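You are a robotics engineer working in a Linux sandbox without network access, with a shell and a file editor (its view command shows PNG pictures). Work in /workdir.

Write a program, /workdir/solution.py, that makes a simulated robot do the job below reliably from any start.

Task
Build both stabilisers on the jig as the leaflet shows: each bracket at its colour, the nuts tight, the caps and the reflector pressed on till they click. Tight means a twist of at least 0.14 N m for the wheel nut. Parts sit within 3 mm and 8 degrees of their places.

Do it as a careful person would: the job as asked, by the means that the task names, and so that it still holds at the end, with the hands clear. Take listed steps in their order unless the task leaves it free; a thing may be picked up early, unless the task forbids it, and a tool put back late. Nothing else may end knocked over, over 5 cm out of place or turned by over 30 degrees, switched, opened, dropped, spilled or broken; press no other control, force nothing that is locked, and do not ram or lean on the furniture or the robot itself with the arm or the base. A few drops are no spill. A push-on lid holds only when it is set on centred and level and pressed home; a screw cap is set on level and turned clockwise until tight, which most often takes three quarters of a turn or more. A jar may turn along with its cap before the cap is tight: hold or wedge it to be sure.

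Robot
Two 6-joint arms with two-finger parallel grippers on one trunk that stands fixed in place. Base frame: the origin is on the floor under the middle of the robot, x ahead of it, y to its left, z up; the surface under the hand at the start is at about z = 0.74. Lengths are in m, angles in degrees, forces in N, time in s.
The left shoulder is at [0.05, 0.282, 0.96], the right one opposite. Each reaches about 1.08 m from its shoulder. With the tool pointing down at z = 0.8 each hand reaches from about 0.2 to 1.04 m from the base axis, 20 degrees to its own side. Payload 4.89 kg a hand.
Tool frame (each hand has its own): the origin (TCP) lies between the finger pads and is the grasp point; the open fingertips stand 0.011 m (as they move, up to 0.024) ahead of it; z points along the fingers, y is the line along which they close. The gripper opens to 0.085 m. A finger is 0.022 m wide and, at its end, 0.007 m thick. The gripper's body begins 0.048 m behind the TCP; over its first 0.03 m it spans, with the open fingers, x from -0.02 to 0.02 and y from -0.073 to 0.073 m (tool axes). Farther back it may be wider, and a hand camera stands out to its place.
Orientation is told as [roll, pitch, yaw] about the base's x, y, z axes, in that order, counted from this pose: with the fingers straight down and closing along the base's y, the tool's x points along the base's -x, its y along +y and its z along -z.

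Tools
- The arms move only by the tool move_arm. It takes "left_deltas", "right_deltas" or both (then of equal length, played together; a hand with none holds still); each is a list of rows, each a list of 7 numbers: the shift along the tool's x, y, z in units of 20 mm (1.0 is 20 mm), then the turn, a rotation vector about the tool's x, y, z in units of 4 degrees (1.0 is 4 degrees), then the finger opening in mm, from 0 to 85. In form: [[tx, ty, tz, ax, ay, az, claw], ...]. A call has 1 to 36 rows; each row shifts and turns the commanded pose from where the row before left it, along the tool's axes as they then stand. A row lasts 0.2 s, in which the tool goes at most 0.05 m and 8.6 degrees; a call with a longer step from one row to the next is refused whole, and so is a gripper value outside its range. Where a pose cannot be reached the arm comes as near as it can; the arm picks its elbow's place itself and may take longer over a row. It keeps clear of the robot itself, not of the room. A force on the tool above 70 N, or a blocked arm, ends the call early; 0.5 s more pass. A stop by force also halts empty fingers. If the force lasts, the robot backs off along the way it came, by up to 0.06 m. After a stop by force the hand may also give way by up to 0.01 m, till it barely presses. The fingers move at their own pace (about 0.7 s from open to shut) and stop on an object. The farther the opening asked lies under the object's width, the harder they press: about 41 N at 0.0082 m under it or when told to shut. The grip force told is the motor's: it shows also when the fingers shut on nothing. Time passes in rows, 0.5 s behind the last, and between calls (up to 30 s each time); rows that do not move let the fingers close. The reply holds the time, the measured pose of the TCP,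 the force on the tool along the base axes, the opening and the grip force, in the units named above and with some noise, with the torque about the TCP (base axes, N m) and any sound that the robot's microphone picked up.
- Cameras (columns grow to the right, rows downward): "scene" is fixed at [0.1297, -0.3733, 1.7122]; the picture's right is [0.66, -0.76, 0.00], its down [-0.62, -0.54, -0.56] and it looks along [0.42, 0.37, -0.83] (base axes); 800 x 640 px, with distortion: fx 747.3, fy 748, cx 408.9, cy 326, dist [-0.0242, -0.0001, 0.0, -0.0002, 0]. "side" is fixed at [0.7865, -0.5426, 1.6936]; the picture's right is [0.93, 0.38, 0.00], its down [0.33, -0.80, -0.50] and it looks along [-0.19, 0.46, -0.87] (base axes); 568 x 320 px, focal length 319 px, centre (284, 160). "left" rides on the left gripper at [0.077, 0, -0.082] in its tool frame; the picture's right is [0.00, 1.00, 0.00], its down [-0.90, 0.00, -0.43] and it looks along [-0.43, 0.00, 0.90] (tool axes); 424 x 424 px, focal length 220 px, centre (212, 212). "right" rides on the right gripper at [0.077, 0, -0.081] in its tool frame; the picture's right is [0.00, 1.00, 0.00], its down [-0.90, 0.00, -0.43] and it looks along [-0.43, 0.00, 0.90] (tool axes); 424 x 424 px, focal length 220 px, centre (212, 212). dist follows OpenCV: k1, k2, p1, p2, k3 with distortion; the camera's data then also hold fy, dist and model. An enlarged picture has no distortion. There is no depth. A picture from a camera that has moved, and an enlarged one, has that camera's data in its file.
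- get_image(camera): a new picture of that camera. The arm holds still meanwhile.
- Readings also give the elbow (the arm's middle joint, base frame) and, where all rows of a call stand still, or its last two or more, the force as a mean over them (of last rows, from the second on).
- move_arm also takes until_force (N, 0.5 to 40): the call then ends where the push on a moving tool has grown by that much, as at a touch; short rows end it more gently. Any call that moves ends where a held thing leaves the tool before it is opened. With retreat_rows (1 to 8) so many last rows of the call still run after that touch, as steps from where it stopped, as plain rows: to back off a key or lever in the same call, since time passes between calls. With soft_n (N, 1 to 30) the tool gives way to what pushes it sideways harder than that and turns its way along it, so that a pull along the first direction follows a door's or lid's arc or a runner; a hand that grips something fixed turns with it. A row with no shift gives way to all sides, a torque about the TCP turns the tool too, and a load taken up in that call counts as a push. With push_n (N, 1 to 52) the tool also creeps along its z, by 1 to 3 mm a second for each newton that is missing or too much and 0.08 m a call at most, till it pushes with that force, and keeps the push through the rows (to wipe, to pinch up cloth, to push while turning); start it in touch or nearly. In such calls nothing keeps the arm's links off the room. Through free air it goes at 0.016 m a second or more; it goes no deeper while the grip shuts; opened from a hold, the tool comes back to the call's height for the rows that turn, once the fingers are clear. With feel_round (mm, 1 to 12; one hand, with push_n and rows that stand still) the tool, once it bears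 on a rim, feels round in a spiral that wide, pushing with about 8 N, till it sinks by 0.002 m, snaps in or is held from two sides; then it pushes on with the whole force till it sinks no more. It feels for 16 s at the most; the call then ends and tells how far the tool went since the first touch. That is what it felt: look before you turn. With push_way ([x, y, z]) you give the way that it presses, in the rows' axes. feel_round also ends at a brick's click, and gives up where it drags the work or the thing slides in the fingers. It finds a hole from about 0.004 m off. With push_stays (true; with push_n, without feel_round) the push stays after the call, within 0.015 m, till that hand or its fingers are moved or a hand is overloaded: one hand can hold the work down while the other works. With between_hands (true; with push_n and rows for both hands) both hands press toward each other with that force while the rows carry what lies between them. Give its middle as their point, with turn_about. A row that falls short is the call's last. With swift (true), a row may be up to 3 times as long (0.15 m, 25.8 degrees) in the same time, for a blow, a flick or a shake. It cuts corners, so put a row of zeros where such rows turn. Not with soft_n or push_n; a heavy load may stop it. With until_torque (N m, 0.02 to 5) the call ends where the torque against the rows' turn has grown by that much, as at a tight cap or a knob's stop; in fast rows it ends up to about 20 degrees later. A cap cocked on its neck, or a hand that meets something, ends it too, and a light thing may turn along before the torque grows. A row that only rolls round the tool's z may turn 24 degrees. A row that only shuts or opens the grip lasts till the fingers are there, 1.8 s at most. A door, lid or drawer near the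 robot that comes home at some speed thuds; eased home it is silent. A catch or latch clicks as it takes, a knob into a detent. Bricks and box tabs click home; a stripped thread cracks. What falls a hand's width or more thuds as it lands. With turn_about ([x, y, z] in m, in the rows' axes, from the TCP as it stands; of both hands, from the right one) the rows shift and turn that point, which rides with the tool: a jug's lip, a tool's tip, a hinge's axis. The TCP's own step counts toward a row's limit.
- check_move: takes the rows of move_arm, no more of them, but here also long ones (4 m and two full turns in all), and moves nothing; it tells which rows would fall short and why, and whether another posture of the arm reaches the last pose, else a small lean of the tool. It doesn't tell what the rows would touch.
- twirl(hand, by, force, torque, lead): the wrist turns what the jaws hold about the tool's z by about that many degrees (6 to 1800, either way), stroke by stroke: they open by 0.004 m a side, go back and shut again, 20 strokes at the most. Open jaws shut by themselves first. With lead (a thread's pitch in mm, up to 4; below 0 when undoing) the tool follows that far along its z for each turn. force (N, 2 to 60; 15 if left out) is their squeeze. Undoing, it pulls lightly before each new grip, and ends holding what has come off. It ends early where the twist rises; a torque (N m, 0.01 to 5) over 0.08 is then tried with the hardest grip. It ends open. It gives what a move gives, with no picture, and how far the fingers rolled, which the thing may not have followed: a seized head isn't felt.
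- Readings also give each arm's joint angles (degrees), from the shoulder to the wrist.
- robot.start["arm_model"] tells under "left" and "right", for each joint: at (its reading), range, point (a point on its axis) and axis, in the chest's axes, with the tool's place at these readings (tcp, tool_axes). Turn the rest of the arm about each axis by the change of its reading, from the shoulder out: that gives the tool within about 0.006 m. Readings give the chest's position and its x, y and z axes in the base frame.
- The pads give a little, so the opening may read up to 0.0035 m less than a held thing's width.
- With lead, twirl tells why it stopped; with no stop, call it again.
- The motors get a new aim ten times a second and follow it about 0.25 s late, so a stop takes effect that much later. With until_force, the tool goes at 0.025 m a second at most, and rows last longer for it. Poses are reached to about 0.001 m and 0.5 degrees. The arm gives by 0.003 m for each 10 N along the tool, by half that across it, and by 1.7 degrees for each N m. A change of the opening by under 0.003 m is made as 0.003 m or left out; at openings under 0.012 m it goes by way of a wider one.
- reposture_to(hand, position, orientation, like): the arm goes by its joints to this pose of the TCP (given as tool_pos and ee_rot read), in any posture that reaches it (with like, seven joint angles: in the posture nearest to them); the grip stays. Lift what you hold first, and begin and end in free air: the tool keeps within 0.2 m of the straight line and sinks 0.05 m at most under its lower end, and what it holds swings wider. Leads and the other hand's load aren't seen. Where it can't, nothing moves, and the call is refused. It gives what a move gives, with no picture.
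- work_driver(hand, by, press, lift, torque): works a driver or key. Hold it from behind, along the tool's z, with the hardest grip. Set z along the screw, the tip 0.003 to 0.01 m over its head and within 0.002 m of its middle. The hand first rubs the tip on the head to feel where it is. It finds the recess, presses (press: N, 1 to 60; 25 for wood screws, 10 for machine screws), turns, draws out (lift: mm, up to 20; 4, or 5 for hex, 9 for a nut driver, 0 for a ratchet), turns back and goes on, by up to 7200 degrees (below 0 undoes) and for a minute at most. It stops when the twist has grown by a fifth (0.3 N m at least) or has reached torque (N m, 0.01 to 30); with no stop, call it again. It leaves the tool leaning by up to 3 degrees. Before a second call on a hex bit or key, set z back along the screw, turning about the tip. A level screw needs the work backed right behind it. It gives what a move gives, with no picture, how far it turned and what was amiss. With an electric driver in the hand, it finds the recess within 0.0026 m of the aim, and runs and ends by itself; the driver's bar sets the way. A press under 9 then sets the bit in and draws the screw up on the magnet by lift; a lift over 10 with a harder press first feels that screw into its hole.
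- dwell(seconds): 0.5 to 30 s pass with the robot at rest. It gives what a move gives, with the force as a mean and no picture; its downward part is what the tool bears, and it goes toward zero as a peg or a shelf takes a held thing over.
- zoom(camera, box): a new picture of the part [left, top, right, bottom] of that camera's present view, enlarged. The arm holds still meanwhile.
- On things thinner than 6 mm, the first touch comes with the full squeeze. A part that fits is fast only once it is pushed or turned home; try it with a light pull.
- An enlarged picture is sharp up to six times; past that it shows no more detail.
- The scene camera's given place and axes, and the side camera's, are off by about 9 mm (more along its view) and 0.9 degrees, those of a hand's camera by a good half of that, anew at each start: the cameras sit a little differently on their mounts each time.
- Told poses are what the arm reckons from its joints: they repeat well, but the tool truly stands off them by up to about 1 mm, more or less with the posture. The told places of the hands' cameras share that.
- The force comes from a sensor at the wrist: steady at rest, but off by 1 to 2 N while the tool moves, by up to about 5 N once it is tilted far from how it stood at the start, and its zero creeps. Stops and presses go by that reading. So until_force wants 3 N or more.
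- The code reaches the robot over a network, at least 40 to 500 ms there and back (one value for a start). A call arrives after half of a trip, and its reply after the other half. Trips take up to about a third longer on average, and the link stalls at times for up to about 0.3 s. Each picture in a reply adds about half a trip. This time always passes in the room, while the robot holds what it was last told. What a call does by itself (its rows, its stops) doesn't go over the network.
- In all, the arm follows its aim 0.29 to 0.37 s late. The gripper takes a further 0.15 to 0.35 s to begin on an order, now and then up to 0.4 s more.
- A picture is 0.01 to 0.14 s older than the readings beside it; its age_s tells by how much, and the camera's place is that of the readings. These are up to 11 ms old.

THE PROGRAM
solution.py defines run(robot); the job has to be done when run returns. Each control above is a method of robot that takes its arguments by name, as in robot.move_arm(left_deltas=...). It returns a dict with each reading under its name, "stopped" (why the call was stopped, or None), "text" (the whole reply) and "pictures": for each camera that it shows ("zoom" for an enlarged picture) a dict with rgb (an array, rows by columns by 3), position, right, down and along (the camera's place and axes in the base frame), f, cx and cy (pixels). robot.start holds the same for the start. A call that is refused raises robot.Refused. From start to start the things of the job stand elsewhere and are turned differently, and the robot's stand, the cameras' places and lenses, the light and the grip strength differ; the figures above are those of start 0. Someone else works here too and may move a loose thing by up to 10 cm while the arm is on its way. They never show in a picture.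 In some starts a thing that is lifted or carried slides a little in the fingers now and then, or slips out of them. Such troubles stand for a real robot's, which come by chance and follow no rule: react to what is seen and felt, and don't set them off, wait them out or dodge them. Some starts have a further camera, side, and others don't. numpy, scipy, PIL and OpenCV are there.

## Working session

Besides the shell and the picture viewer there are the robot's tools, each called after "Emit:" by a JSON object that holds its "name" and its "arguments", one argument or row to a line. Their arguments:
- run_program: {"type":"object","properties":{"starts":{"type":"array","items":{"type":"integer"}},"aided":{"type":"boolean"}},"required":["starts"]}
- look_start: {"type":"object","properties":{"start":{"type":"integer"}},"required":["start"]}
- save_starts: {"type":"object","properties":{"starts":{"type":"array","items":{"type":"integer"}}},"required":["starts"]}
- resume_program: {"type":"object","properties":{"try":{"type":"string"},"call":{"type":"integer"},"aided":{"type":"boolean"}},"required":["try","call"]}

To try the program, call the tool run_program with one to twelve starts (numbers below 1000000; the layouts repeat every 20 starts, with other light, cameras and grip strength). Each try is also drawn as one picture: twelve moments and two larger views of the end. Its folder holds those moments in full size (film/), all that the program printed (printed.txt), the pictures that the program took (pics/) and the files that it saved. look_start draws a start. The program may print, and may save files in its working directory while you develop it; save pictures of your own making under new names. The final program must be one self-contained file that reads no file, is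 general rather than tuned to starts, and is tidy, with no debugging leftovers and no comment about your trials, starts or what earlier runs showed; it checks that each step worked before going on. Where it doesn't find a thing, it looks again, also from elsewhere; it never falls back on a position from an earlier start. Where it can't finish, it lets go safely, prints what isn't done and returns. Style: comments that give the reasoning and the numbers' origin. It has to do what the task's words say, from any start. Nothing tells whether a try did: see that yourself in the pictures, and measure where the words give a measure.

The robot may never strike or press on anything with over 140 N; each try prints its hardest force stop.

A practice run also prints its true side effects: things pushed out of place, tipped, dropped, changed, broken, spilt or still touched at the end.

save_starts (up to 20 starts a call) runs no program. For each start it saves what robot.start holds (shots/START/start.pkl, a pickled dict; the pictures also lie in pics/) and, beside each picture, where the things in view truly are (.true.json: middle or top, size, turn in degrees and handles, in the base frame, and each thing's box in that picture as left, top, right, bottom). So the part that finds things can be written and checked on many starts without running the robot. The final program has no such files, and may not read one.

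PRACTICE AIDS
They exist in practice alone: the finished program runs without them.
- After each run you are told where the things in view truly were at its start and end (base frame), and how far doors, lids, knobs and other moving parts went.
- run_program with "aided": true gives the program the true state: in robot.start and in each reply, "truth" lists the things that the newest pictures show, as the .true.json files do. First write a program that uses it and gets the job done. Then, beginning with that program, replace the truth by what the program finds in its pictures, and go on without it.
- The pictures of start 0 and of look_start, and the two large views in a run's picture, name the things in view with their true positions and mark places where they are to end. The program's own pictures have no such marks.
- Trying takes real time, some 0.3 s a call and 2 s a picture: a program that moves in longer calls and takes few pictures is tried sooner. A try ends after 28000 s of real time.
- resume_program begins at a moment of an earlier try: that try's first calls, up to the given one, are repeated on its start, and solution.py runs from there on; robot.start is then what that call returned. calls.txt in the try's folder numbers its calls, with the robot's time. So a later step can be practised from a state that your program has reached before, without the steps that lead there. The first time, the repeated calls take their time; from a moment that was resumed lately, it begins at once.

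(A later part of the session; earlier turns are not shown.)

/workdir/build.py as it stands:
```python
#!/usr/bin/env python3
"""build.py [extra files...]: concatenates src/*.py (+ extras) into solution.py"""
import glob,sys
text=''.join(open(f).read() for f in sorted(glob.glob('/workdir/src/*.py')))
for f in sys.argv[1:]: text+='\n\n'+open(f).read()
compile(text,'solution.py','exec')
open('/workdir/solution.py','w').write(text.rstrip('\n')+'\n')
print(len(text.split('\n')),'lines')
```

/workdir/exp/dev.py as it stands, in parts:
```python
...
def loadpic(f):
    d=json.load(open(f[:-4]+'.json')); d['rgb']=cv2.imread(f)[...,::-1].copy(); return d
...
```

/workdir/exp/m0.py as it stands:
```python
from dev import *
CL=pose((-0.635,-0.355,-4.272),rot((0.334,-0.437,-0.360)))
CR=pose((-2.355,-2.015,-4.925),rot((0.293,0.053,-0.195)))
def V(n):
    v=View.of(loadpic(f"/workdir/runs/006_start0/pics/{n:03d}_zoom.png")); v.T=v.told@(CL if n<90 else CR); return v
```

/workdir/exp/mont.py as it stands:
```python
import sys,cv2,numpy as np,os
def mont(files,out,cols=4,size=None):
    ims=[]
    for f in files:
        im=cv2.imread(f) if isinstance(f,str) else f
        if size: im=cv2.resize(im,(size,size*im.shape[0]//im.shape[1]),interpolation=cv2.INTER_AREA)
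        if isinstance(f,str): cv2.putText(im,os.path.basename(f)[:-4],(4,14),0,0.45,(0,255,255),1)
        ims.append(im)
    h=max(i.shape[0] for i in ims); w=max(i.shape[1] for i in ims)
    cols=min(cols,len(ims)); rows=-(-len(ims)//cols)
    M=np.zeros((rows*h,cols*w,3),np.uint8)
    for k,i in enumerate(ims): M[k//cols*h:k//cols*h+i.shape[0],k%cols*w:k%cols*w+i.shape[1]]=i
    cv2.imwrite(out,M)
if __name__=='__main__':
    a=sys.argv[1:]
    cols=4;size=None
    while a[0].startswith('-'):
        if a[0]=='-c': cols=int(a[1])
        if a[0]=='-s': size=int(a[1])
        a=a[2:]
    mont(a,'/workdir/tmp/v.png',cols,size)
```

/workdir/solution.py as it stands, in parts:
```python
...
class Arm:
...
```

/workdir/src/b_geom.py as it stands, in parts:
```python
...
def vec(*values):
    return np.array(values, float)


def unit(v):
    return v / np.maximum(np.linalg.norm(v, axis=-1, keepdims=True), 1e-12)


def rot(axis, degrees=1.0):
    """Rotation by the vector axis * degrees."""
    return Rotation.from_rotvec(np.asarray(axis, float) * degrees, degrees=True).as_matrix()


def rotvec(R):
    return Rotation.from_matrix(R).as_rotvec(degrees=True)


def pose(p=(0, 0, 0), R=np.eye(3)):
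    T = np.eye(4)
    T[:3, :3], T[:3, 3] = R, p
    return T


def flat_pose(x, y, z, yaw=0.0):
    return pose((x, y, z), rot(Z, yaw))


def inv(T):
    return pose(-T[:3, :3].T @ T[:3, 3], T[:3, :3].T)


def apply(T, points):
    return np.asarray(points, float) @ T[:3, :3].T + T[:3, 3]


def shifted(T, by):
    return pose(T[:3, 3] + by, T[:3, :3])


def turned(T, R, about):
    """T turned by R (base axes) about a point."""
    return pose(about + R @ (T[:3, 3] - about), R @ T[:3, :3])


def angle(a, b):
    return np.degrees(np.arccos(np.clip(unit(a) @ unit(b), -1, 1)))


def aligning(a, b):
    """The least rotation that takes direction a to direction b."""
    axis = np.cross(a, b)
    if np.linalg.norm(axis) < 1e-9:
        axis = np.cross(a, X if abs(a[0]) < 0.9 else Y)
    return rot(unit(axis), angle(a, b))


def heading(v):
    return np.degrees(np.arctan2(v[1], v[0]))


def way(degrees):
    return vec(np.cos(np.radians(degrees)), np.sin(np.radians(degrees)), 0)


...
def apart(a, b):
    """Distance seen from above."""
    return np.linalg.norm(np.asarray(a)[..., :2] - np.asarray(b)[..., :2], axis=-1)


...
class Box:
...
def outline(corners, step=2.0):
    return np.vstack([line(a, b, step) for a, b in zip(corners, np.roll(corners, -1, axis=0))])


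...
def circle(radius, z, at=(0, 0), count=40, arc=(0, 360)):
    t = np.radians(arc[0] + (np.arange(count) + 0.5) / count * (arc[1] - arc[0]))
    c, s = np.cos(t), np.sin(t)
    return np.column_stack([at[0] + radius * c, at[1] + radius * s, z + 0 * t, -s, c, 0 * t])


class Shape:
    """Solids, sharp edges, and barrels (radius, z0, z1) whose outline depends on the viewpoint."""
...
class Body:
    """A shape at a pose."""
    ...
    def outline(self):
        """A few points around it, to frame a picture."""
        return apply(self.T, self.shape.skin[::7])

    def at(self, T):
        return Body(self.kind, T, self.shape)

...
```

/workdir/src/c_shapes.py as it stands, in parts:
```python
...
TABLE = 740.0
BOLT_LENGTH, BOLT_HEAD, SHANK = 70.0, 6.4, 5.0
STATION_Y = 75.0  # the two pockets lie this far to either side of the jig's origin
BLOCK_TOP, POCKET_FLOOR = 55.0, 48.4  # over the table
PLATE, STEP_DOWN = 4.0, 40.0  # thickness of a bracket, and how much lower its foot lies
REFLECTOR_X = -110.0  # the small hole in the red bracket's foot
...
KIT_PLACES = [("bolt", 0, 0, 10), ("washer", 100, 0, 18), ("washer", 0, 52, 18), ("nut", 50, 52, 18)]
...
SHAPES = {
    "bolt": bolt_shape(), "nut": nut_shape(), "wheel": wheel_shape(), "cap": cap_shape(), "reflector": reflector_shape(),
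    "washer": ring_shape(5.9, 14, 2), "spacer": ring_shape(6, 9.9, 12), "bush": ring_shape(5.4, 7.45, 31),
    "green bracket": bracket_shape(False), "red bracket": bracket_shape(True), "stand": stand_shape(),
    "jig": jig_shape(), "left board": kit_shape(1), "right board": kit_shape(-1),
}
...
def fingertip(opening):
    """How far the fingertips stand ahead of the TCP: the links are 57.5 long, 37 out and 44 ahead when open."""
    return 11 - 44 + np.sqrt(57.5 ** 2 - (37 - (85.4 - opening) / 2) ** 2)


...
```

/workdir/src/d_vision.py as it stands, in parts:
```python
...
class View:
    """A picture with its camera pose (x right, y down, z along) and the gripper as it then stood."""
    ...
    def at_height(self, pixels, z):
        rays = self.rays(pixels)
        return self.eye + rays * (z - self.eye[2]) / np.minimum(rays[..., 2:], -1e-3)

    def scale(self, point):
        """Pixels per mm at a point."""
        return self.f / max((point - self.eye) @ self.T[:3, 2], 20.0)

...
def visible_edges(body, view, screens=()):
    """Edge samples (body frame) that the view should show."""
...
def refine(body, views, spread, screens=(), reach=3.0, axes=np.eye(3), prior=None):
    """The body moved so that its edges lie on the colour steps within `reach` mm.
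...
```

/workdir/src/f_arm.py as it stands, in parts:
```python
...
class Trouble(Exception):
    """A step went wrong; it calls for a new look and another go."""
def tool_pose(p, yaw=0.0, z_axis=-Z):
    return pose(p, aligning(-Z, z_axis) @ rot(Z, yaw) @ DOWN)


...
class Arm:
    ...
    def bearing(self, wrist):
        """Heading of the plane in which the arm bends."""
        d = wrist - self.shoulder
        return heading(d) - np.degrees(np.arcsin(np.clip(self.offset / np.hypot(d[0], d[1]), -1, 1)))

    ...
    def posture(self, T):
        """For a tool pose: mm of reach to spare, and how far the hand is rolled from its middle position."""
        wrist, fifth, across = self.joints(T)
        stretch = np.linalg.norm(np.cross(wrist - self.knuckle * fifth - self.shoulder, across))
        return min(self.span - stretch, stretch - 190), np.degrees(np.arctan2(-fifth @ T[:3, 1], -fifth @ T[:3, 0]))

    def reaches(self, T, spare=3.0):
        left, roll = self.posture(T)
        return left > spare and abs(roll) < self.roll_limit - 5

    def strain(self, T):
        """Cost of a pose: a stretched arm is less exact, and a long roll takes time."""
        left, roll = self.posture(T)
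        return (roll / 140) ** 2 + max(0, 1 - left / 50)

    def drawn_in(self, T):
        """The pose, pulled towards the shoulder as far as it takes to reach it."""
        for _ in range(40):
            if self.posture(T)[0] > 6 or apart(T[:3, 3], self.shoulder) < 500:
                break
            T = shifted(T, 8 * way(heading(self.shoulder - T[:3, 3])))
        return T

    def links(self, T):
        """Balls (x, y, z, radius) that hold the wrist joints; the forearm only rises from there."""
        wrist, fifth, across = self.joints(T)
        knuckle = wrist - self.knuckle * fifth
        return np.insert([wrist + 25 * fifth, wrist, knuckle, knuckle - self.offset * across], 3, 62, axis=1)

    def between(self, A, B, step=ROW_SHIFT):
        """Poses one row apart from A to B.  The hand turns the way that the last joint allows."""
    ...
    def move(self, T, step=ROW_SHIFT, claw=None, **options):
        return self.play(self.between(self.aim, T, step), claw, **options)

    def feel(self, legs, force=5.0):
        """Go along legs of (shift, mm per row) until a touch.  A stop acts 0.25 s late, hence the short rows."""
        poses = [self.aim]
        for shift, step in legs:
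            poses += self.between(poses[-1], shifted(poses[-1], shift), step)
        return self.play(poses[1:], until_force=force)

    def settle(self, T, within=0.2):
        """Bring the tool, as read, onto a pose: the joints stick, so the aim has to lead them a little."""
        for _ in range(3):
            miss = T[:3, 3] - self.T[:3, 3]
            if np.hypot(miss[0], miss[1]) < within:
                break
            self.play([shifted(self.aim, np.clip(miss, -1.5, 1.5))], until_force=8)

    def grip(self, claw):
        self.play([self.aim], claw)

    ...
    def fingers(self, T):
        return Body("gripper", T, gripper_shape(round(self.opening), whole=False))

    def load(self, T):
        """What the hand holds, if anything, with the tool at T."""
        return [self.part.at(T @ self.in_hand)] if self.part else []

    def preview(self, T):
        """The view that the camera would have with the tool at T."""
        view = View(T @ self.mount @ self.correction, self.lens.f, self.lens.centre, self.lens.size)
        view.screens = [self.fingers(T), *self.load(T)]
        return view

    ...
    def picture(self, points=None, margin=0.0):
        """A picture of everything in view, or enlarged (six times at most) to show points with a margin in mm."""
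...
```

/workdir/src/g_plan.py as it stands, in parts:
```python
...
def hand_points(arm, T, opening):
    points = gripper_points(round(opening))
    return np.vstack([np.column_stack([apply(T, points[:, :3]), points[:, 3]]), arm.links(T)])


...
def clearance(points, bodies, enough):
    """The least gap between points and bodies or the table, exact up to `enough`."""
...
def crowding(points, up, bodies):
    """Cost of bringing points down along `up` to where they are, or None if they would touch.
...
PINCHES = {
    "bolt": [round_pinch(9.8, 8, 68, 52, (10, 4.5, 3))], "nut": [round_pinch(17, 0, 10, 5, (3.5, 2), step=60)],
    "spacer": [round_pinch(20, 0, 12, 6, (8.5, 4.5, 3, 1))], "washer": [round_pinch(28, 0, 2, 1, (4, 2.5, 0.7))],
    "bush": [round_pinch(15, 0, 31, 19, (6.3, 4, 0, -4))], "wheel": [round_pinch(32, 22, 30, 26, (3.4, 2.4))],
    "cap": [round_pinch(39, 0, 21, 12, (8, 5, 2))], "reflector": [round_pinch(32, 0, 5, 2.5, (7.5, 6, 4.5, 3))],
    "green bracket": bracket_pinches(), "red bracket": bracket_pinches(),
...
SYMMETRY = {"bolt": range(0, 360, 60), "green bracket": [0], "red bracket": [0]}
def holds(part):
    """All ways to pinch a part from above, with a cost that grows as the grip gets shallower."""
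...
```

```bash
cd /workdir; cat >> src/g_plan.py <<'E'


REVERSIBLE = ("spacer", "washer", "bush", "nut")  # alike at both ends


def turned_over(part):
    return part.at(turned(part.T, rot(part.T[:3, 0], 180), part.middle))


def hover(part, hold):
    """The pose from which the fingers go down on a part, their tips 15 mm over it."""
    tips = apply(hold.T, fingertip(hold.width) * Z)
    near = part.outline()[apart(part.outline(), tips) < 45]
    return shifted(hold.T, hold.up * (max(near[:, 2].max() - tips[2], 5) + 15))


Plan = namedtuple("Plan", "cost arm part hold opening")


def plan_pick(part, arms, others, wish, onward):
    """The cheapest way to take a part, or None.

    wish(in_hand) is a quick cost of the part's pose in the tool frame, onward(arm, in_hand, width) a
    slow one for what comes after the pick; either may be None for impossible."""
    others = [b for b in others if np.linalg.norm(b.middle - part.middle) < b.shape.radius + 450]
    options, best, later = [], None, {}
    for variant in [part, turned_over(part)] if part.kind in REVERSIBLE else [part]:
        for hold in holds(variant):
            wished = wish(inv(hold.T) @ variant.T)
            if wished is not None:
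                options.append((hold.cost + wished, variant, hold))
    for cost, variant, hold in sorted(options, key=lambda option: option[0]):
        for arm, arm_cost in arms.items():
            total = cost + arm_cost + arm.strain(hold.T)
            if best and total >= best.cost or not (arm.reaches(hold.T) and arm.reaches(hover(variant, hold), 0)):
                continue
            in_hand = inv(hold.T) @ variant.T
            # Holds that differ only by a turn about a round part's axis end alike.
            key = arm.name, *np.round(in_hand[:3, 2:] if part.kind not in SYMMETRY else in_hand, 1).ravel()
            if key not in later:
                later[key] = onward(arm, in_hand, hold.width)
            if later[key] is None or clearance(hand_points(arm, hold.T, hold.width), others, 0.3) < 0.3:
                continue
            for play, play_cost in ((10, 0), (5, 1)):
                opening = hold.width + play
                crowd = crowding(hand_points(arm, hold.T, opening), hold.up, others)
                if crowd is not None and clearance(hand_points(arm, hold.T, opening), [part], 0.3) >= 0.3:
                    plan = Plan(total + later[key] + crowd + play_cost, arm, variant, hold, opening)
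                    best = plan if not best or plan.cost < best.cost else best
                    if crowd < 1:
                        break
        if best and cost > best.cost:
            break
    return best


def way_up(T):
    """Upwards, as nearly as the plane of the pads allows."""
    return unit(Z - T[2, 1] * T[:3, 1])


RELEASE = 6.0  # the fingers open this much to let go


def plan_place(arm, kind, in_hand, width, seat, rise, others):
    """Cost and tool pose for lowering a held part by `rise` onto a seat, or None."""
    poses = [seat @ flat_pose(0, 0, 0, turn) @ inv(in_hand) for turn in SYMMETRY.get(kind, range(0, 360, 15))]
    best = None
    for cost, T in sorted(((arm.strain(T), T) for T in poses), key=lambda option: option[0]):
        if best and cost >= best[0]:
            break
        if abs(T[2, 1]) < 0.6 and arm.reaches(T) and arm.reaches(shifted(T, rise * Z), 0):
            crowd = crowding(hand_points(arm, shifted(T, 2.5 * Z), width + RELEASE), Z, others)
            if crowd is not None and (not best or cost + crowd < best[0]):
                best = cost + crowd, T
    return best

E
cat > src/h_hands.py <<'E'

# ------------------------------------------------------------------------------------ moving about and handling

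class Bench:
    """What stands where."""

    def __init__(self):
        self.jig, self.fixed, self.loose, self.built = None, [], [], {1: [], -1: []}

    def bodies(self, *but):
        everything = [self.jig, *self.fixed, *self.loose, *self.built[1], *self.built[-1]]
        return [body for body in everything if body and body not in but]

    def around(self, body, reach=150):
        return [b for b in self.bodies(body) if np.linalg.norm(b.middle - body.middle) < b.shape.radius + body.shape.radius + reach]


SURE = 0.35  # agreement of edges from which a fit counts as the thing; bare wood gives about 0.1


class Hands:
    """The two arms over the bench.  One works while the other waits near its shoulder."""

    def __init__(self, robot):
        self.robot, self.bench = robot, Bench()
        self.arms = {1: Arm(robot, "left"), -1: Arm(robot, "right")}

    def gap(self, arm, T, enough):
        points = np.vstack([hand_points(arm, T, arm.claw)[::-3], arm.links(T), *map(body_points, arm.load(T))])
        return clearance(points, self.bench.bodies(), enough)

    def travel(self, arm, T, claw=None):
        """Go to a pose in free air by the first route that is clear: straight, or ever higher and nearer."""
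        need = min(12.0, self.gap(arm, arm.aim, 14) - 1, self.gap(arm, T, 14) - 1)
        routes = []
        for height, back in ((0, 0), (110, 0), (170, 0), (230, 0), (230, 120), (300, 200)):
            stops = [shifted(P, max(TABLE + height - P[2, 3], 0) * Z) for P in (arm.aim, T)]
            stops = [arm.aim, *(arm.drawn_in(shifted(P, back * way(heading(arm.shoulder - P[:3, 3])))) for P in stops), T]
            legs = [(A, B) for A, B in zip(stops, stops[1:]) if not np.allclose(A, B)] if height else [(arm.aim, T)]
            least = need
            for P in (P for A, B in legs for P in arm.between(A, B, 14)):
                least = min(least, self.gap(arm, P, need) if arm.posture(P)[0] > -3 else -99)
                if least < min(need, 0) - 5:
                    break
            routes.append((least, legs))
            if least >= need:
                break
        least, legs = max(routes, key=lambda route: route[0])
        if least < min(need, 0) - 2:
            raise Trouble("no clear way for the arm")
        # The arm lags a third of a second; a row of rest at each corner keeps it from cutting across.
        if arm.play([P for A, B in legs for P in (*arm.between(A, B), B)][:-1], claw):
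            raise Trouble(f"the arm was stopped: {arm.reply['stopped']}")

    def park(self, arm):
        home = tool_pose(arm.shoulder + vec(330, 30 * arm.side, 70))
        if np.linalg.norm(arm.T[:3, 3] - home[:3, 3]) > 20:
            self.travel(arm, home)

    def call_on(self, arm):
        self.park(self.arms[-arm.side])

    def viewpoints(self, arm, body, focus, yaw):
        """Two tool poses from which the camera sees most of a body near the focus points, from well apart."""
        centre, screens, options = focus.mean(axis=0), self.bench.around(body), []
        size = np.linalg.norm(focus - centre, axis=1).max()
        for turn, x, y in itertools.product((0, 50, -50, 100, -100), (0, 70), (-55, 55)):
            for height in (85, 125, 185):
                R = tool_pose(centre, yaw + turn)[:3, :3]
                T = arm.drawn_in(pose(centre - R @ (x, y, height + 0.7 * size), R))
                if arm.reaches(T) and self.gap(arm, T, 15) >= 15:
                    view = arm.preview(T)
                    points = apply(body.T, visible_edges(body, view, screens)[:, :3])
                    shown = np.sum(np.linalg.norm(points - centre, axis=1) < size + 5)
                    options.append((shown * np.sqrt(view.scale(centre)) * (1 - abs(turn) / 500), T, view.eye - centre))
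                    break
        if len(options) < 2:
            raise Trouble(f"no view of the {body.kind}")
        pair = max(itertools.combinations(options, 2), key=lambda p: p[0][0] * p[1][0] * min(angle(p[0][2], p[1][2]), 28))
        return sorted((T for _, T, _ in pair), key=lambda T: len(arm.between(arm.aim, T)))

    def look_at(self, arm, body, focus=None, yaw=None, margin=10.0):
        """Two close pictures of a body, or of some points on it."""
        focus = body.outline() if focus is None else focus
        yaw = arm.bearing(focus[0]) if yaw is None else yaw
        views = []
        for T in self.viewpoints(arm, body, focus, yaw):
            self.travel(arm, T)
            views.append(arm.picture(focus, margin))
        return views

    def measure(self, body, views, spread=(2, 2, 1, 2, 2, 2), reach=3.0):
        """Fit a body to pictures, and keep the new pose if they bear it out."""
        fitted = refine(body, views, spread, self.bench.around(body), reach)
        body.score = fitted.score
        if fitted.score >= SURE:
            body.T = fitted.T
        return fitted.score >= SURE

    def measure_in_hand(self, arm):
        """See how the held part sits.  One picture says little of depth, so small moves are tried first."""
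        view = arm.picture(arm.load(arm.T)[0].outline(), 8)
        view.screens, held, axes = [arm.fingers(arm.T)], arm.load(arm.T)[0], arm.T[:3, :3]
        best = refine(held, [view], (0.8, 1, 0.5, 0.5, 1, 1.5), reach=2.0, axes=axes)
        if best.score < max(SURE, 0.85 * arm.part.score):
            for slide, swing in itertools.product((0, 3, 7), (0, 12, -12)):
                guess = held.at(shifted(turned(held.T, rot(axes[:, 1], swing), apply(arm.T, 15 * Z)), slide * axes[:, 2]))
                fitted = refine(guess, [view], (2, 0.7, 3, 1, 8, 3), reach=3.0, axes=axes)
                best = fitted if fitted.score > best.score + 0.04 else best
        if best.score < SURE:
            raise Trouble(f"can't make out the {held.kind} in the fingers")
        moved = inv(arm.in_hand) @ inv(arm.T) @ best.T
        arm.in_hand, arm.part.score = inv(arm.T) @ best.T, best.score
        return np.linalg.norm(moved[:3, 3]) + np.linalg.norm(rotvec(moved[:3, :3])) / 3

    def pick(self, part, plan):
        arm, hold, above = plan.arm, plan.hold, hover(part, plan.hold)
        self.travel(arm, above, claw=plan.opening)
        # A last look, as someone may have moved the part meanwhile.
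        view = arm.picture(part.outline(), 8)
        again = refine(part, [view], (1.5, 1.5, 0.3, 0.5, 0.5, 1), self.bench.around(part))
        hidden = len(visible_edges(part, view, self.bench.around(part))) < 25
        if not hidden and (again.score < 0.5 * part.score or np.linalg.norm(again.middle - part.middle) > 1.5):
            raise Trouble(f"the {part.kind} is no longer where it was")
        down = hold.T[:3, 3] - above[:3, 3]
        arm.feel([(down + 4 * hold.up, 5), (-4 * hold.up, 1.3)])
        if (arm.T[:3, 3] - hold.T[:3, 3]) @ hold.up > 2.0:
            arm.move(above, 10)
            raise Trouble(f"the fingers met something on their way down to the {part.kind}")
        # 5 mm under the width presses with some 25 N, 9 mm with the full 41 N.
        arm.grip(hold.width - (5 if part.kind == "reflector" else 9))
        if abs(arm.opening - hold.width) > 2.5:
            arm.grip(plan.opening)
            arm.move(above, 10)
            raise Trouble(f"the fingers didn't close on the {part.kind}")
        self.bench.loose.remove(part)
        arm.part, arm.in_hand, arm.width = plan.part.at(plan.part.T), inv(arm.T) @ plan.part.T, hold.width
        arm.in_hand[1, 3] -= apply(arm.in_hand, PINCHES[part.kind][0].point)[1]  # the fingers have centred it
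        if arm.feel([(10 * Z, 3)], force=15):
            self.let_go(arm, self.bench.loose)
            raise Trouble(f"the {part.kind} is caught")
        arm.move(arm.drawn_in(shifted(arm.aim, 25 * Z)), 12)
        self.measure_in_hand(arm)

    def let_go(self, arm, group):
        """Open the fingers and draw them off upwards.  The part joins a list of the bench."""
        body, arm.part = arm.load(arm.T)[0], None
        group.append(body)
        arm.grip(arm.width + RELEASE)
        tips, up = apply(arm.T, fingertip(arm.width) * Z), way_up(arm.T)
        near = np.vstack([b.outline() for b in self.bench.bodies()])
        rise = near[apart(near, tips) < 30, 2].max(initial=tips[2]) - tips[2]
        arm.feel([(up * np.clip(rise + 8, 15, 75), 5)], force=12)
        return body

E
cat > src/j_job.py <<'E'

# ------------------------------------------------------------------------------------ the job

# The leaflet's steps 2 to 11, each with the height over the table at which the part comes to rest.
Step = namedtuple("Step", "name height sides")
BOTH = (1, -1)
STEPS = [Step("bolt", POCKET_FLOOR, BOTH), Step("bracket", BLOCK_TOP, BOTH), Step("spacer", 59, BOTH), Step("washer", 71, BOTH),
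         Step("bush", 73, BOTH), Step("wheel", 73, BOTH), Step("washer", 104, BOTH), Step("nut", 106, BOTH),
         Step("cap", 95, BOTH), Step("reflector", BLOCK_TOP + PLATE - STEP_DOWN, (-1,))]
BOLT_TIP = POCKET_FLOOR + BOLT_LENGTH


def kind_for(step, side):
    return step.name if step.name != "bracket" else "green bracket" if side > 0 else "red bracket"


def rise_for(step):
    """How far over its seat a part is clear of everything."""
    return {"bolt": 12, "reflector": 14}.get(step.name, BOLT_TIP + 5 - step.height)


class Job(Hands):
    def built(self, side, kind):
        return next(body for body in reversed(self.bench.built[side]) if kind in body.kind)

    def seat(self, step, side):
        """Where a part belongs, going by the part that takes it."""
        T = self.bench.jig.T @ flat_pose(0, side * STATION_Y, step.height)
        if step.name == "bolt":
            return T
        if step.name == "reflector":
            return self.built(side, "bracket").T @ flat_pose(REFLECTOR_X, 0, PLATE - STEP_DOWN)
        if step.name == "cap":
            return pose(apply(self.built(side, "wheel").T, (step.height - 73) * Z), T[:3, :3])
        top = apply(self.built(side, "bush").T, 31 * Z) if step.name == "wheel" else apply(self.built(side, "bolt").T, BOLT_LENGTH * Z)
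        return pose(top + (step.height - (104 if step.name == "wheel" else BOLT_TIP)) * Z, T[:3, :3])

    def measure_seat(self, arm, step, side, yaw):
        """Measure what takes the part, with the same arm and nearly the same posture as will set it on."""
        jig = self.bench.jig
        if step.name == "bolt":
            body, focus = jig, apply(jig.T, circle(30, BLOCK_TOP, (-8, side * STATION_Y))[:, :3])
        elif step.name == "reflector":
            body = self.built(side, "bracket")
            focus = apply(body.T, circle(24, PLATE - STEP_DOWN, (REFLECTOR_X - 8, 0))[:, :3])
        elif step.name == "cap":
            body = self.built(side, "wheel")
            focus = body.outline()
        else:
            body = self.built(side, "bush" if step.name == "wheel" else "bolt")
            focus = body.outline()[body.outline()[:, 2] > TABLE + step.height]
        views = self.look_at(arm, body, focus, yaw, margin=6)
        if not self.measure(body, views, (1.5, 1.5, 1, 0.1, 0.1, 0.3) if body is jig else (1.5, 1.5, 1, 1, 1, 0.5), reach=2.5):
            raise Trouble(f"can't make out the {body.kind} on the jig")

    def plan_mount(self, part, step, side, arms):
        seat, others = self.seat(step, side), self.bench.bodies(part)

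        def wish(in_hand):
            lean = angle(in_hand[:3, 2], -Z)
            if step.name == "nut" and (lean > 3 or abs(in_hand[0, 3]) > 1):  # the wrist turns it about the tool's axis
                return None
            return lean / 12 if lean < 35 else None

        def onward(arm, in_hand, width):
            placed = plan_place(arm, part.kind, in_hand, width, seat, rise_for(step), others)
            return placed and placed[0]

        return plan_pick(part, arms, others, wish, onward)

    def fetch(self, step, side):
        """Find the handiest part for a step and take it.  Returns the arm that holds it."""
        arms = {arm: 0.0 if arm.side == side else 0.6 for arm in self.arms.values()}
        station = apply(self.bench.jig.T, (0, side * STATION_Y, 0))
        plans = []
        for part in [p for p in self.bench.loose if p.kind == kind_for(step, side)]:
            plan = self.plan_mount(part, step, side, arms)
            if plan:
                plans.append((plan.cost + apart(part.middle, station) / 200, part, plan))
        if not plans:
            raise Trouble(f"no way to take a {kind_for(step, side)}")
        _, part, plan = min(plans, key=lambda option: option[0])
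        arm = plan.arm
        self.call_on(arm)
        views = self.look_at(arm, part, yaw=heading(plan.hold.T[:3, 1]) - 90)
        if not self.measure(part, views, (3, 3, 2, 4, 4, 6), reach=4.0):
            raise Trouble(f"the {part.kind} is no longer where it was")
        plan = self.plan_mount(part, step, side, {arm: 0.0})
        if not plan:
            raise Trouble(f"no way to take the {part.kind}")
        self.pick(part, plan)
        return arm

    def tool_at_seat(self, arm, step, side):
        placed = plan_place(arm, arm.part.kind, arm.in_hand, arm.width, self.seat(step, side), rise_for(step), self.bench.bodies())
        if not placed:
            raise Trouble(f"the {arm.part.kind} sits too askew in the fingers")
        return placed[1]

    def lower(self, arm, step, side):
        """Bring the held part over its seat and lower it by feel.  Returns how far over the seat it stopped."""
        rise = rise_for(step)
        self.measure_seat(arm, step, side, heading(self.tool_at_seat(arm, step, side)[:3, 1]) - 90)
        for _ in range(3):
            self.travel(arm, arm.drawn_in(shifted(self.tool_at_seat(arm, step, side), (rise + 7) * Z)))
            if self.measure_in_hand(arm) < 1.5:
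                break
        seated = self.tool_at_seat(arm, step, side)
        # The narrow place: the bush's top for the wheel, 5 mm under the clear height for all else.
        narrow = 31 if step.name == "wheel" else rise - 5
        arm.move(shifted(seated, rise * Z), 4)
        if arm.feel([((narrow + 3 - rise) * Z, 3)]):
            return arm.T[2, 3] - seated[2, 3]
        arm.settle(shifted(seated, (narrow + 3) * Z))
        height = arm.T[2, 3] - seated[2, 3]
        arm.feel([(-7 * Z, 1.2), (-max(height - 10, 0) * Z, 4), (-5 * Z, 1)])
        return arm.T[2, 3] - seated[2, 3]

    def mount(self, arm, step, side):
        for _ in range(3):
            short = self.lower(arm, step, side)
            if short < {"washer": 4, "nut": 14, "cap": 10, "reflector": 6}.get(step.name, 1.5):
                break
            arm.feel([((rise_for(step) + 5 - short) * Z, 5)], force=15)
        else:
            raise Trouble(f"the {step.name} won't go on")
        if step.name == "nut":
            self.screw_on(arm)
        body = self.let_go(arm, self.bench.built[side])
        body.T = pose(self.seat(step, side)[:3, 3], aligning(body.axis, Z) @ body.T[:3, :3])
        if step.name in ("cap", "reflector"):
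            self.press_home(arm, body)
        views = self.look_at(arm, body, yaw=heading(arm.T[:3, 1]) - 90)
        if not self.measure(body, views, (1.5, 1.5, 2, 2, 2, 3)):
            raise Trouble(f"the {step.name} isn't on its seat")

    def screw_on(self, arm):
        raise Trouble("stop")

    def press_home(self, arm, body):
        pass

    def work(self):
        for index, step in enumerate(STEPS):
            for side in step.sides:
                if len(self.bench.built[side]) == index:
                    self.mount(self.fetch(step, side), step, side)


def run(robot):
    job = Job(robot)
    job.survey()
    job.work()
E
cat > exp/wrap.py <<'E'
# ---- development wrapper (never part of the final program)
import pickle,time,os,traceback,glob,json
np.set_printoptions(precision=2,suppress=True,linewidth=220)
_LOG=open('log.txt','w'); _S={'calls':0,'clock':0,'t0':time.time(),'depth':0,'pic':0}
def log(*a): print('%4d %6.1f'%(_S['calls'],_S['clock']),' '*_S['depth'],*a,file=_LOG,flush=True)
class _Robot:
    def __init__(s,r,start=None): s._r=r; s.start=start or r.start; s.Refused=r.Refused
    def __getattr__(s,n):
        f=getattr(s._r,n)
        def call(**k):
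            r=f(**k); _S['calls']+=1; _S['clock']=r.get('clock',_S['clock'])
            extra=[l for l in r['text'].split('\n') if l and not l.startswith(('left','right','chest','clock'))] if n!='zoom' else []
            opts={a:b for a,b in k.items() if not a.endswith('deltas')}
            if n!='zoom' and (r.get('stopped') or extra or n!='move_arm' or 'push_n' in k):
                h=k.get('hand') or ('left' if 'left_deltas' in k else 'right')
                log('  >',n,opts,'|',r.get('stopped'),extra,1000*np.array(r.get(h+'_tool_pos',0)),'F',r.get(h+'_wrist_force'),'M',r.get(h+'_moment'),r.get(h+'_grip_width'),r.get(h+'_joint angles',[0])[-1])
            return r
        return call
def _d(b): return '%s %s ax%s s%.2f'%(b.kind,b.T[:3,3],rotvec(aligning(Z,b.axis))[:2],b.score)+(' yaw %.1f'%heading(b.T[:3,0]) if b.kind in SYMMETRY or b.kind in('jig','nut') else '')
def _hook(cls,name,before=None,after=None):
    if not hasattr(cls,name): return
    f=getattr(cls,name)
    def g(s,*a,**k):
        c=before(s,*a,**k) if before else None
        r=f(s,*a,**k)
        if after: after(s,r,c,*a,**k)
        return r
    setattr(cls,name,g)
def _state(job):
    B=lambda b:(b.kind,b.T,b.score) if b is not None else None
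    b=job.bench
    return dict(start=job.robot.start,calls=_S['calls'],jig=B(b.jig),fixed=[B(x) for x in b.fixed],loose=[B(x) for x in b.loose],built={s:[B(x) for x in l] for s,l in b.built.items()},
        arms={s:dict({k:getattr(a,k) for k in('aim','aim_readings','claw','in_hand','width','correction','T','opening','force','squeeze')},part=B(a.part)) for s,a in job.arms.items()},
        extra={k:v for k,v in vars(job).items() if k not in('robot','bench','arms')},bextra={k:v for k,v in vars(b).items() if k not in('jig','fixed','loose','built')})
def _save(job,tag):
    st=_state(job)
    if not os.path.exists('start.pkl'): pickle.dump(st['start'],open('start.pkl','wb'))
    st.pop('start'); pickle.dump(st,open('cp_%d.pkl'%_S['calls'],'wb')); log('== %s  [cp %d] cpu %.0f real %.0f'%(tag,_S['calls'],time.process_time(),time.time()-_S['t0']))
def _load(robot,folder,calls):
    st=pickle.load(open('%s/cp_%d.pkl'%(folder,calls),'rb')); job=Job(_Robot(robot,pickle.load(open(folder+'/start.pkl','rb')))); _S['calls']=calls
    def B(t):
        if t is None: return None
        b=Body(t[0],t[1]); b.score=t[2]; return b
    b=job.bench; b.jig=B(st['jig']); b.fixed=[B(x) for x in st['fixed']]; b.loose=[B(x) for x in st['loose']]; b.built={s:[B(x) for x in l] for s,l in st['built'].items()}
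    for s,a in job.arms.items(): vars(a).update(st['arms'][s]); a.part=B(a.part)
    vars(job).update(st['extra']); vars(b).update(st['bextra'])
    return job
_hook(Job,'fetch',lambda s,step,side:_save(s,'fetch %s %d'%(step.name,side)))
_hook(Job,'mount',lambda s,arm,step,side:_save(s,'mount %s %d %s'%(step.name,side,arm.name)))
_hook(Job,'screw_on',lambda s,*a:_save(s,'screw'))
_hook(Job,'press_home',lambda s,*a:_save(s,'press'))
_hook(Job,'measure',lambda s,b,*a,**k:b.T.copy(),lambda s,r,c,b,*a,**k:log('measure',_d(b),'moved',b.T[:3,3]-c[:3,3],'' if r else 'FAILED'))
_hook(Job,'measure_in_hand',None,lambda s,r,c,a:log('in hand',a.in_hand[:3,3],'lean',rotvec(aligning(-Z,a.in_hand[:3,2]))[:2],'s%.2f moved %.2f w %.1f'%(a.part.score,r,a.opening)))
_hook(Job,'pick',lambda s,p,pl:log('pick',p.kind,pl.arm.name,'cost %.2f open %.0f'%(pl.cost,pl.opening),pl.hold.T[:3,3],'tilt %.0f'%angle(pl.hold.T[:3,2],-Z),'posture',np.array(pl.arm.posture(pl.hold.T))))
_hook(Job,'lower',None,lambda s,r,c,a,*x:log('lowered: short %.2f'%r,'F',a.force,'at',a.T[:3,3],'posture',np.array(a.posture(a.T))))
_hook(Arm,'settle',lambda s,T,*a:T[:3,3]-s.T[:3,3],lambda s,r,c,T,*a:log('settle',c,'->',T[:3,3]-s.T[:3,3]))
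_ti=Trouble.__init__
def _tinit(s,*a): _ti(s,*a); log('!! TROUBLE',*a)
Trouble.__init__=_tinit
def run(robot):
    try:
        if 'arm_model' in robot.start and 'pictures' in robot.start and robot.start['clock']==0:
            job=Job(_Robot(robot)); job.survey()
        else:
            job=_load(robot,*json.load(open('/workdir/tmp/resume.json')))
            if 'resumed' in globals(): resumed(job)
        job.work(); _save(job,'end')
    except Exception:
        log(traceback.format_exc())
E
cat > exp/stub0.py <<'E'
def _survey(s):
    s.arms[1].correction=pose((-0.635,-0.355,-4.272),rot((0.334,-0.437,-0.360))); s.arms[-1].correction=pose((-2.355,-2.015,-4.925),rot((0.293,0.053,-0.195)))
    b=s.bench; b.jig=Body('jig',flat_pose(695.7,39.2,740))
    b.fixed=[Body('right board',flat_pose(573.5,-150.5,740,-93)),Body('left board',flat_pose(493,187.5,740,81))]
    for board,sd in zip(b.fixed,(-1,1)): b.loose+=[Body(k,board.T@flat_pose(x,y*sd,z)) for k,x,y,z in KIT_PLACES]
    for k,x,y,h in (('green bracket',629,267,263),('red bracket',650,-193,89)):
        T=flat_pose(x,y,788,h)@flat_pose(71,0,0); b.loose.append(Body(k,T)); b.fixed.append(Body('stand',shifted(T,-48*Z)))
    for k,x,y,z in (('spacer',701,-132.5,740),('bush',474,43,740),('bush',603,46,748),('wheel',751,410,740),('wheel',818,-268,740),('cap',366,397,740)): b.loose.append(Body(k,flat_pose(x,y,z)))
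    n=rot((28.4,-1.6,0)); b.loose.append(Body('reflector',pose(vec(543.5,-337.6,754.4)-9*n[:,2],n)))
    b.loose.append(Body('spacer',flat_pose(417,316.5,740))); b.loose.append(Body('cap',flat_pose(*CAP2,740)))
    SHAPES['leaflet']=LEAF; b.fixed.append(Body('leaflet',pose((760,40,740),rot(Y,18))))
Job.survey=_survey
LEAF=Shape([Box((0,4),(-200,200),(0,280))]); SHAPES['leaflet']=LEAF
CAP2=(430,-190)
E
cd exp; python3 - <<'E'
from dev import *
d=loadpic('/workdir/start0/pics/000_scene.png'); v=View.of(d)
print(v.at_height(np.array([(442,540),(150,310),(608,528)]),755))
print(v.at_height(np.array([(388,203),(593,334),(651,263)]),742))
s=View.of(loadpic('/workdir/start0/pics/000_side.png'))
E
python3 mont.py -c 2 -s 800 ../start0/pics/000_side.png ../start0/pics/000_left.png
```

```text
[[ 396.   -199.85  755.  ]
 [ 377.54  379.35  755.  ]
 [ 550.56 -353.73  755.  ]]
[[ 802.16  258.    742.  ]
 [ 804.46 -168.54  742.  ]
 [ 987.8  -163.38  742.  ]]
```

View /workdir/tmp/v.png

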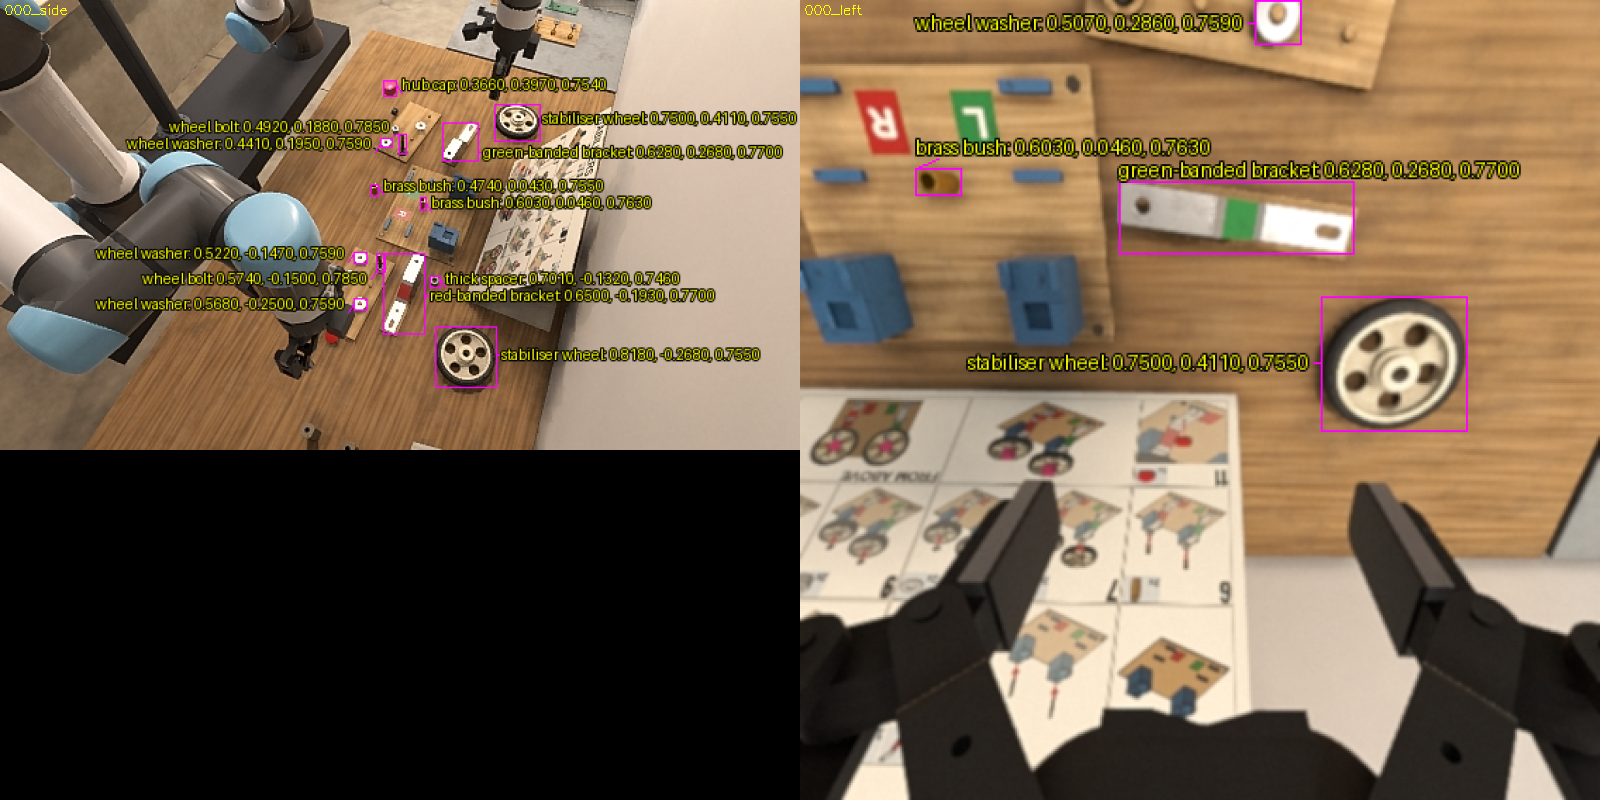

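```bash
cd /workdir; sed -i 's/pose((760,40,740),rot(Y,18))/pose((790,58,740),rot(Y,22))/; s/Box((0,4),(-200,200),(0,280))/Box((0,4),(-215,215),(0,300))/' exp/stub0.py
cd exp; python3 - <<'E'
from m0 import *
for n in (121,123):
    v=V(n); m=(v.rgb[...,0]>150)&(v.rgb[...,1]<100)&(v.rgb[...,2]>v.rgb[...,1]+20); ys,xs=np.nonzero(m)
    if len(xs): print(v.at_height(vec(xs.mean(),ys.mean()),755))
E
cd ..; python3 build.py exp/wrap.py exp/stub0.py
```

```text
1344 lines
```

```bash
cd /workdir/exp; python3 - <<'E'
from m0 import *
for f in sorted(glob.glob('/workdir/runs/006_start0/pics/0[789]*_right.png')+glob.glob('/workdir/runs/006_start0/pics/1[012]*.png')):
    v=View.of(loadpic(f)); v.T=v.told@CR; c=v.rgb.astype(int); m=(c[...,0]>130)&(c[...,2]>c[...,1]+25)&(c[...,0]>c[...,1]+60); ys,xs=np.nonzero(m)
    if len(xs)>100: print(f[-14:],len(xs),v.at_height(vec(xs.mean(),ys.mean()),754))
E
```

```text
/083_right.png 1479 [ 396.2  -182.06  754.  ]
/085_right.png 1234 [ 390.12 -181.52  754.  ]
/088_right.png 1178 [ 408.15 -178.91  754.  ]
/090_right.png 833 [ 420.42 -164.11  754.  ]
/095_right.png 161 [ 520.14 -147.36  754.  ]
s/104_zoom.png 163 [1067.95  -14.17  754.  ]
```

```bash
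cd /workdir; sed -i 's/^CAP2=.*/CAP2=(391,-182)/' exp/stub0.py; python3 build.py exp/wrap.py exp/stub0.py; cat > exp/log.sh <<'E'
#!/bin/bash
# log.sh [n-th last run] : show log
d=$(ls -d /workdir/runs/* | tail -${1:-1} | head -1); echo $d; cut -c1-${2:-260} $d/log.txt
E
chmod +x exp/log.sh
```

```text
1344 lines
```

Emit:
{"name": "run_program", "arguments": {
  "starts": [0]
}}

```text
start 0: the program ran to its end; ended at 36 s after 30 calls; force stops 0; side effects: none; picture: runs/011_start0/film.png
truly, at the start (base frame, m): wheel bolt middle [0.492, 0.188, 0.785], turned -99.0 degrees; green-banded bracket middle [0.628, 0.268, 0.77], turned 173.0 degrees; thick spacer middle [0.416, 0.317, 0.75], turned -104.0 degrees; wheel washer middle [0.507, 0.286, 0.759], turned -99.0 degrees; brass bush middle [0.474, 0.043, 0.755], turned -42.0 degrees; stabiliser wheel middle [0.75, 0.411, 0.755], turned 80.0 degrees; wheel washer middle [0.441, 0.195, 0.759], turned -99.0 degrees; wheel bolt middle [0.574, -0.15, 0.785], turned -93.0 degrees; red-banded bracket middle [0.65, -0.193, 0.77], turned -1.0 degrees; thick spacer middle [0.701, -0.132, 0.746], turned 102.0 degrees; wheel washer middle [0.568, -0.25, 0.759], turned -93.0 degrees; brass bush middle [0.603, 0.046, 0.763], turned 121.0 degrees; stabiliser wheel middle [0.818, -0.268, 0.755], turned 33.0 degrees; wheel washer middle [0.522, -0.147, 0.759], turned -93.0 degrees; wheel nut middle [0.448, 0.245, 0.763], turned -99.0 degrees; hub cap middle [0.366, 0.397, 0.754], turned -148.0 degrees
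truly, at the end (base frame, m): wheel bolt middle [0.678, 0.042, 0.755], turned 55.0 degrees; green-banded bracket middle [0.628, 0.268, 0.77], turned 173.0 degrees; thick spacer middle [0.416, 0.317, 0.75], turned -104.0 degrees; wheel washer middle [0.507, 0.286, 0.759], turned -99.0 degrees; brass bush middle [0.474, 0.043, 0.755], turned -42.0 degrees; stabiliser wheel middle [0.75, 0.411, 0.755], turned 80.0 degrees; wheel washer middle [0.441, 0.195, 0.759], turned -99.0 degrees; wheel bolt middle [0.574, -0.15, 0.785], turned -93.0 degrees; red-banded bracket middle [0.65, -0.193, 0.77], turned -1.0 degrees; thick spacer middle [0.701, -0.132, 0.746], turned 102.0 degrees; wheel washer middle [0.568, -0.25, 0.759], turned -93.0 degrees; brass bush middle [0.603, 0.046, 0.763], turned 121.0 degrees; stabiliser wheel middle [0.818, -0.268, 0.755], turned 33.0 degrees; wheel washer middle [0.522, -0.147, 0.759], turned -93.0 degrees; wheel nut middle [0.448, 0.245, 0.763], turned -99.0 degrees; hub cap middle [0.366, 0.397, 0.754], turned -148.0 degrees
```

```bash
/workdir/exp/log.sh
```

```text
/workdir/runs/011_start0
   0    0.0  == fetch bolt 1  [cp 0] cpu 0 real 0
   5    5.9  measure bolt [493.09 187.16 749.89] ax[ 0.27 -0.02] s0.66 yaw 80.9 moved [ 0.09 -0.34 -0.11] 
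   5    5.9  pick bolt left cost 0.01 open 20 [493.07 186.85 816.38] tilt 0 posture [196.59   3.48]
  12   16.1  in hand [ 0.3  -1.03 66.03] lean [0.14 0.19] s0.43 moved 0.86 w 9.6
  12   16.1  == mount bolt 1 left  [cp 12] cpu 1 real 13
  16   20.6  measure jig [695.82  39.53 740.7 ] ax[ 0.01 -0.02] s0.67 yaw -0.0 moved [0.12 0.33 0.7 ] 
  18   22.3  in hand [ 0.26 -1.32 66.03] lean [-0.02  0.19] s0.45 moved 0.35 w 9.6
  23   27.9  settle [-0.15  0.65  0.45] -> [ 0.35  0.15 -0.25]
  24   29.9    > move_arm {'until_force': 5.0} | stopped in row 7 (left hand): the force on the tool changed by as much as was asked; the commanded pose now lies on the row's line, as far along as the tool got ["stopped in row 7 (left hand): the force on the t
  24   29.9  lowered: short 6.75 F [-0.5  0.6  0.5] at [696.2 115.4 861.9] posture [208.07 -15.33]
  29   34.4  measure jig [695.76  39.48 740.89] ax[ 0.03 -0.04] s0.67 yaw -0.0 moved [-0.06 -0.05  0.19] 
  30   36.2    > move_arm {} | stopped in row 2 (left hand): the held thing left the tool; the commanded pose is now the measured one ['stopped in row 2 (left hand): the held thing left the tool; the commanded pose is now the measured one'] [696.6 115.4 875.5]
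  30   36.2  !! TROUBLE the bolt slipped out of the fingers
  30   36.2  Traceback (most recent call last):
  File "solution.py", line 1325, in run
    job.work(); _save(job,'end')
    ~~~~~~~~^^
  File "solution.py", line 1250, in work
    self.mount(self.fetch(step, side), step, side)
    ~~~~~~~~~~^^^^^^^^^^^^^^^^^^^^^^^^^^^^^^^^^^^^
  File "solution.py", line 1283, in g
    r=f(s,*a,**k)
  File "solution.py", line 1224, in mount
    short = self.lower(arm, step, side)
  File "solution.py", line 1283, in g
    r=f(s,*a,**k)
  File "solution.py", line 1208, in lower
    self.travel(arm, arm.drawn_in(shifted(self.tool_at_seat(arm, step, side), (rise + 7) * Z)))
    ~~~~~~~~~~~^^^^^^^^^^^^^^^^^^^^^^^^^^^^^^^^^^^^^^^^^^^^^^^^^^^^^^^^^^^^^^^^^^^^^^^^^^^^^^^^
  File "solution.py", line 1000, in travel
    if arm.play([P for A, B in legs for P in (*arm.between(A, B), B)][:-1], claw):
       ~~~~~~~~^^^^^^^^^^^^^^^^^^^^^^^^^^^^^^^^^^^^^^^^^^^^^^^^^^^^^^^^^^^^^^^^^^
  File "solution.py", line 686, in play
    raise Trouble(f"the {self.part.kind} slipped out of the fingers")
<run_path>.Trouble: the bolt slipped out of the fingers
```

```bash
cd /workdir; exp/log.sh 1 900 | grep '>'; ls runs/011_start0/pics | grep png | tr '\n' ' '; python3 exp/mont.py -c 4 -s 400 $(ls runs/011_start0/pics/*zoom.png | head -8)
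```

```text
  23   27.9  settle [-0.15  0.65  0.45] -> [ 0.35  0.15 -0.25]
  24   29.9    > move_arm {'until_force': 5.0} | stopped in row 7 (left hand): the force on the tool changed by as much as was asked; the commanded pose now lies on the row's line, as far along as the tool got ["stopped in row 7 (left hand): the force on the tool changed by as much as was asked; the commanded pose now lies on the row's line, as far along as the tool got"] [696.2 115.4 861.9] F [-0.5, 0.6, 0.5] M [-0.08, -0.11, -0.01] 0.0096 -15.3
  30   36.2    > move_arm {} | stopped in row 2 (left hand): the held thing left the tool; the commanded pose is now the measured one ['stopped in row 2 (left hand): the held thing left the tool; the commanded pose is now the measured one'] [696.6 115.4 875.5] F [0.2, -0.1, 1.0] M [0.02, 0.03, 0.01] 0.0 -15.7
<run_path>.Trouble: the bolt slipped out of the fingers
000_left.png 000_right.png 000_scene.png 000_side.png 003_zoom.png 006_zoom.png 008_zoom.png 014_zoom.png 017_zoom.png 019_zoom.png 021_zoom.png 032_zoom.png 034_zoom.png 
```

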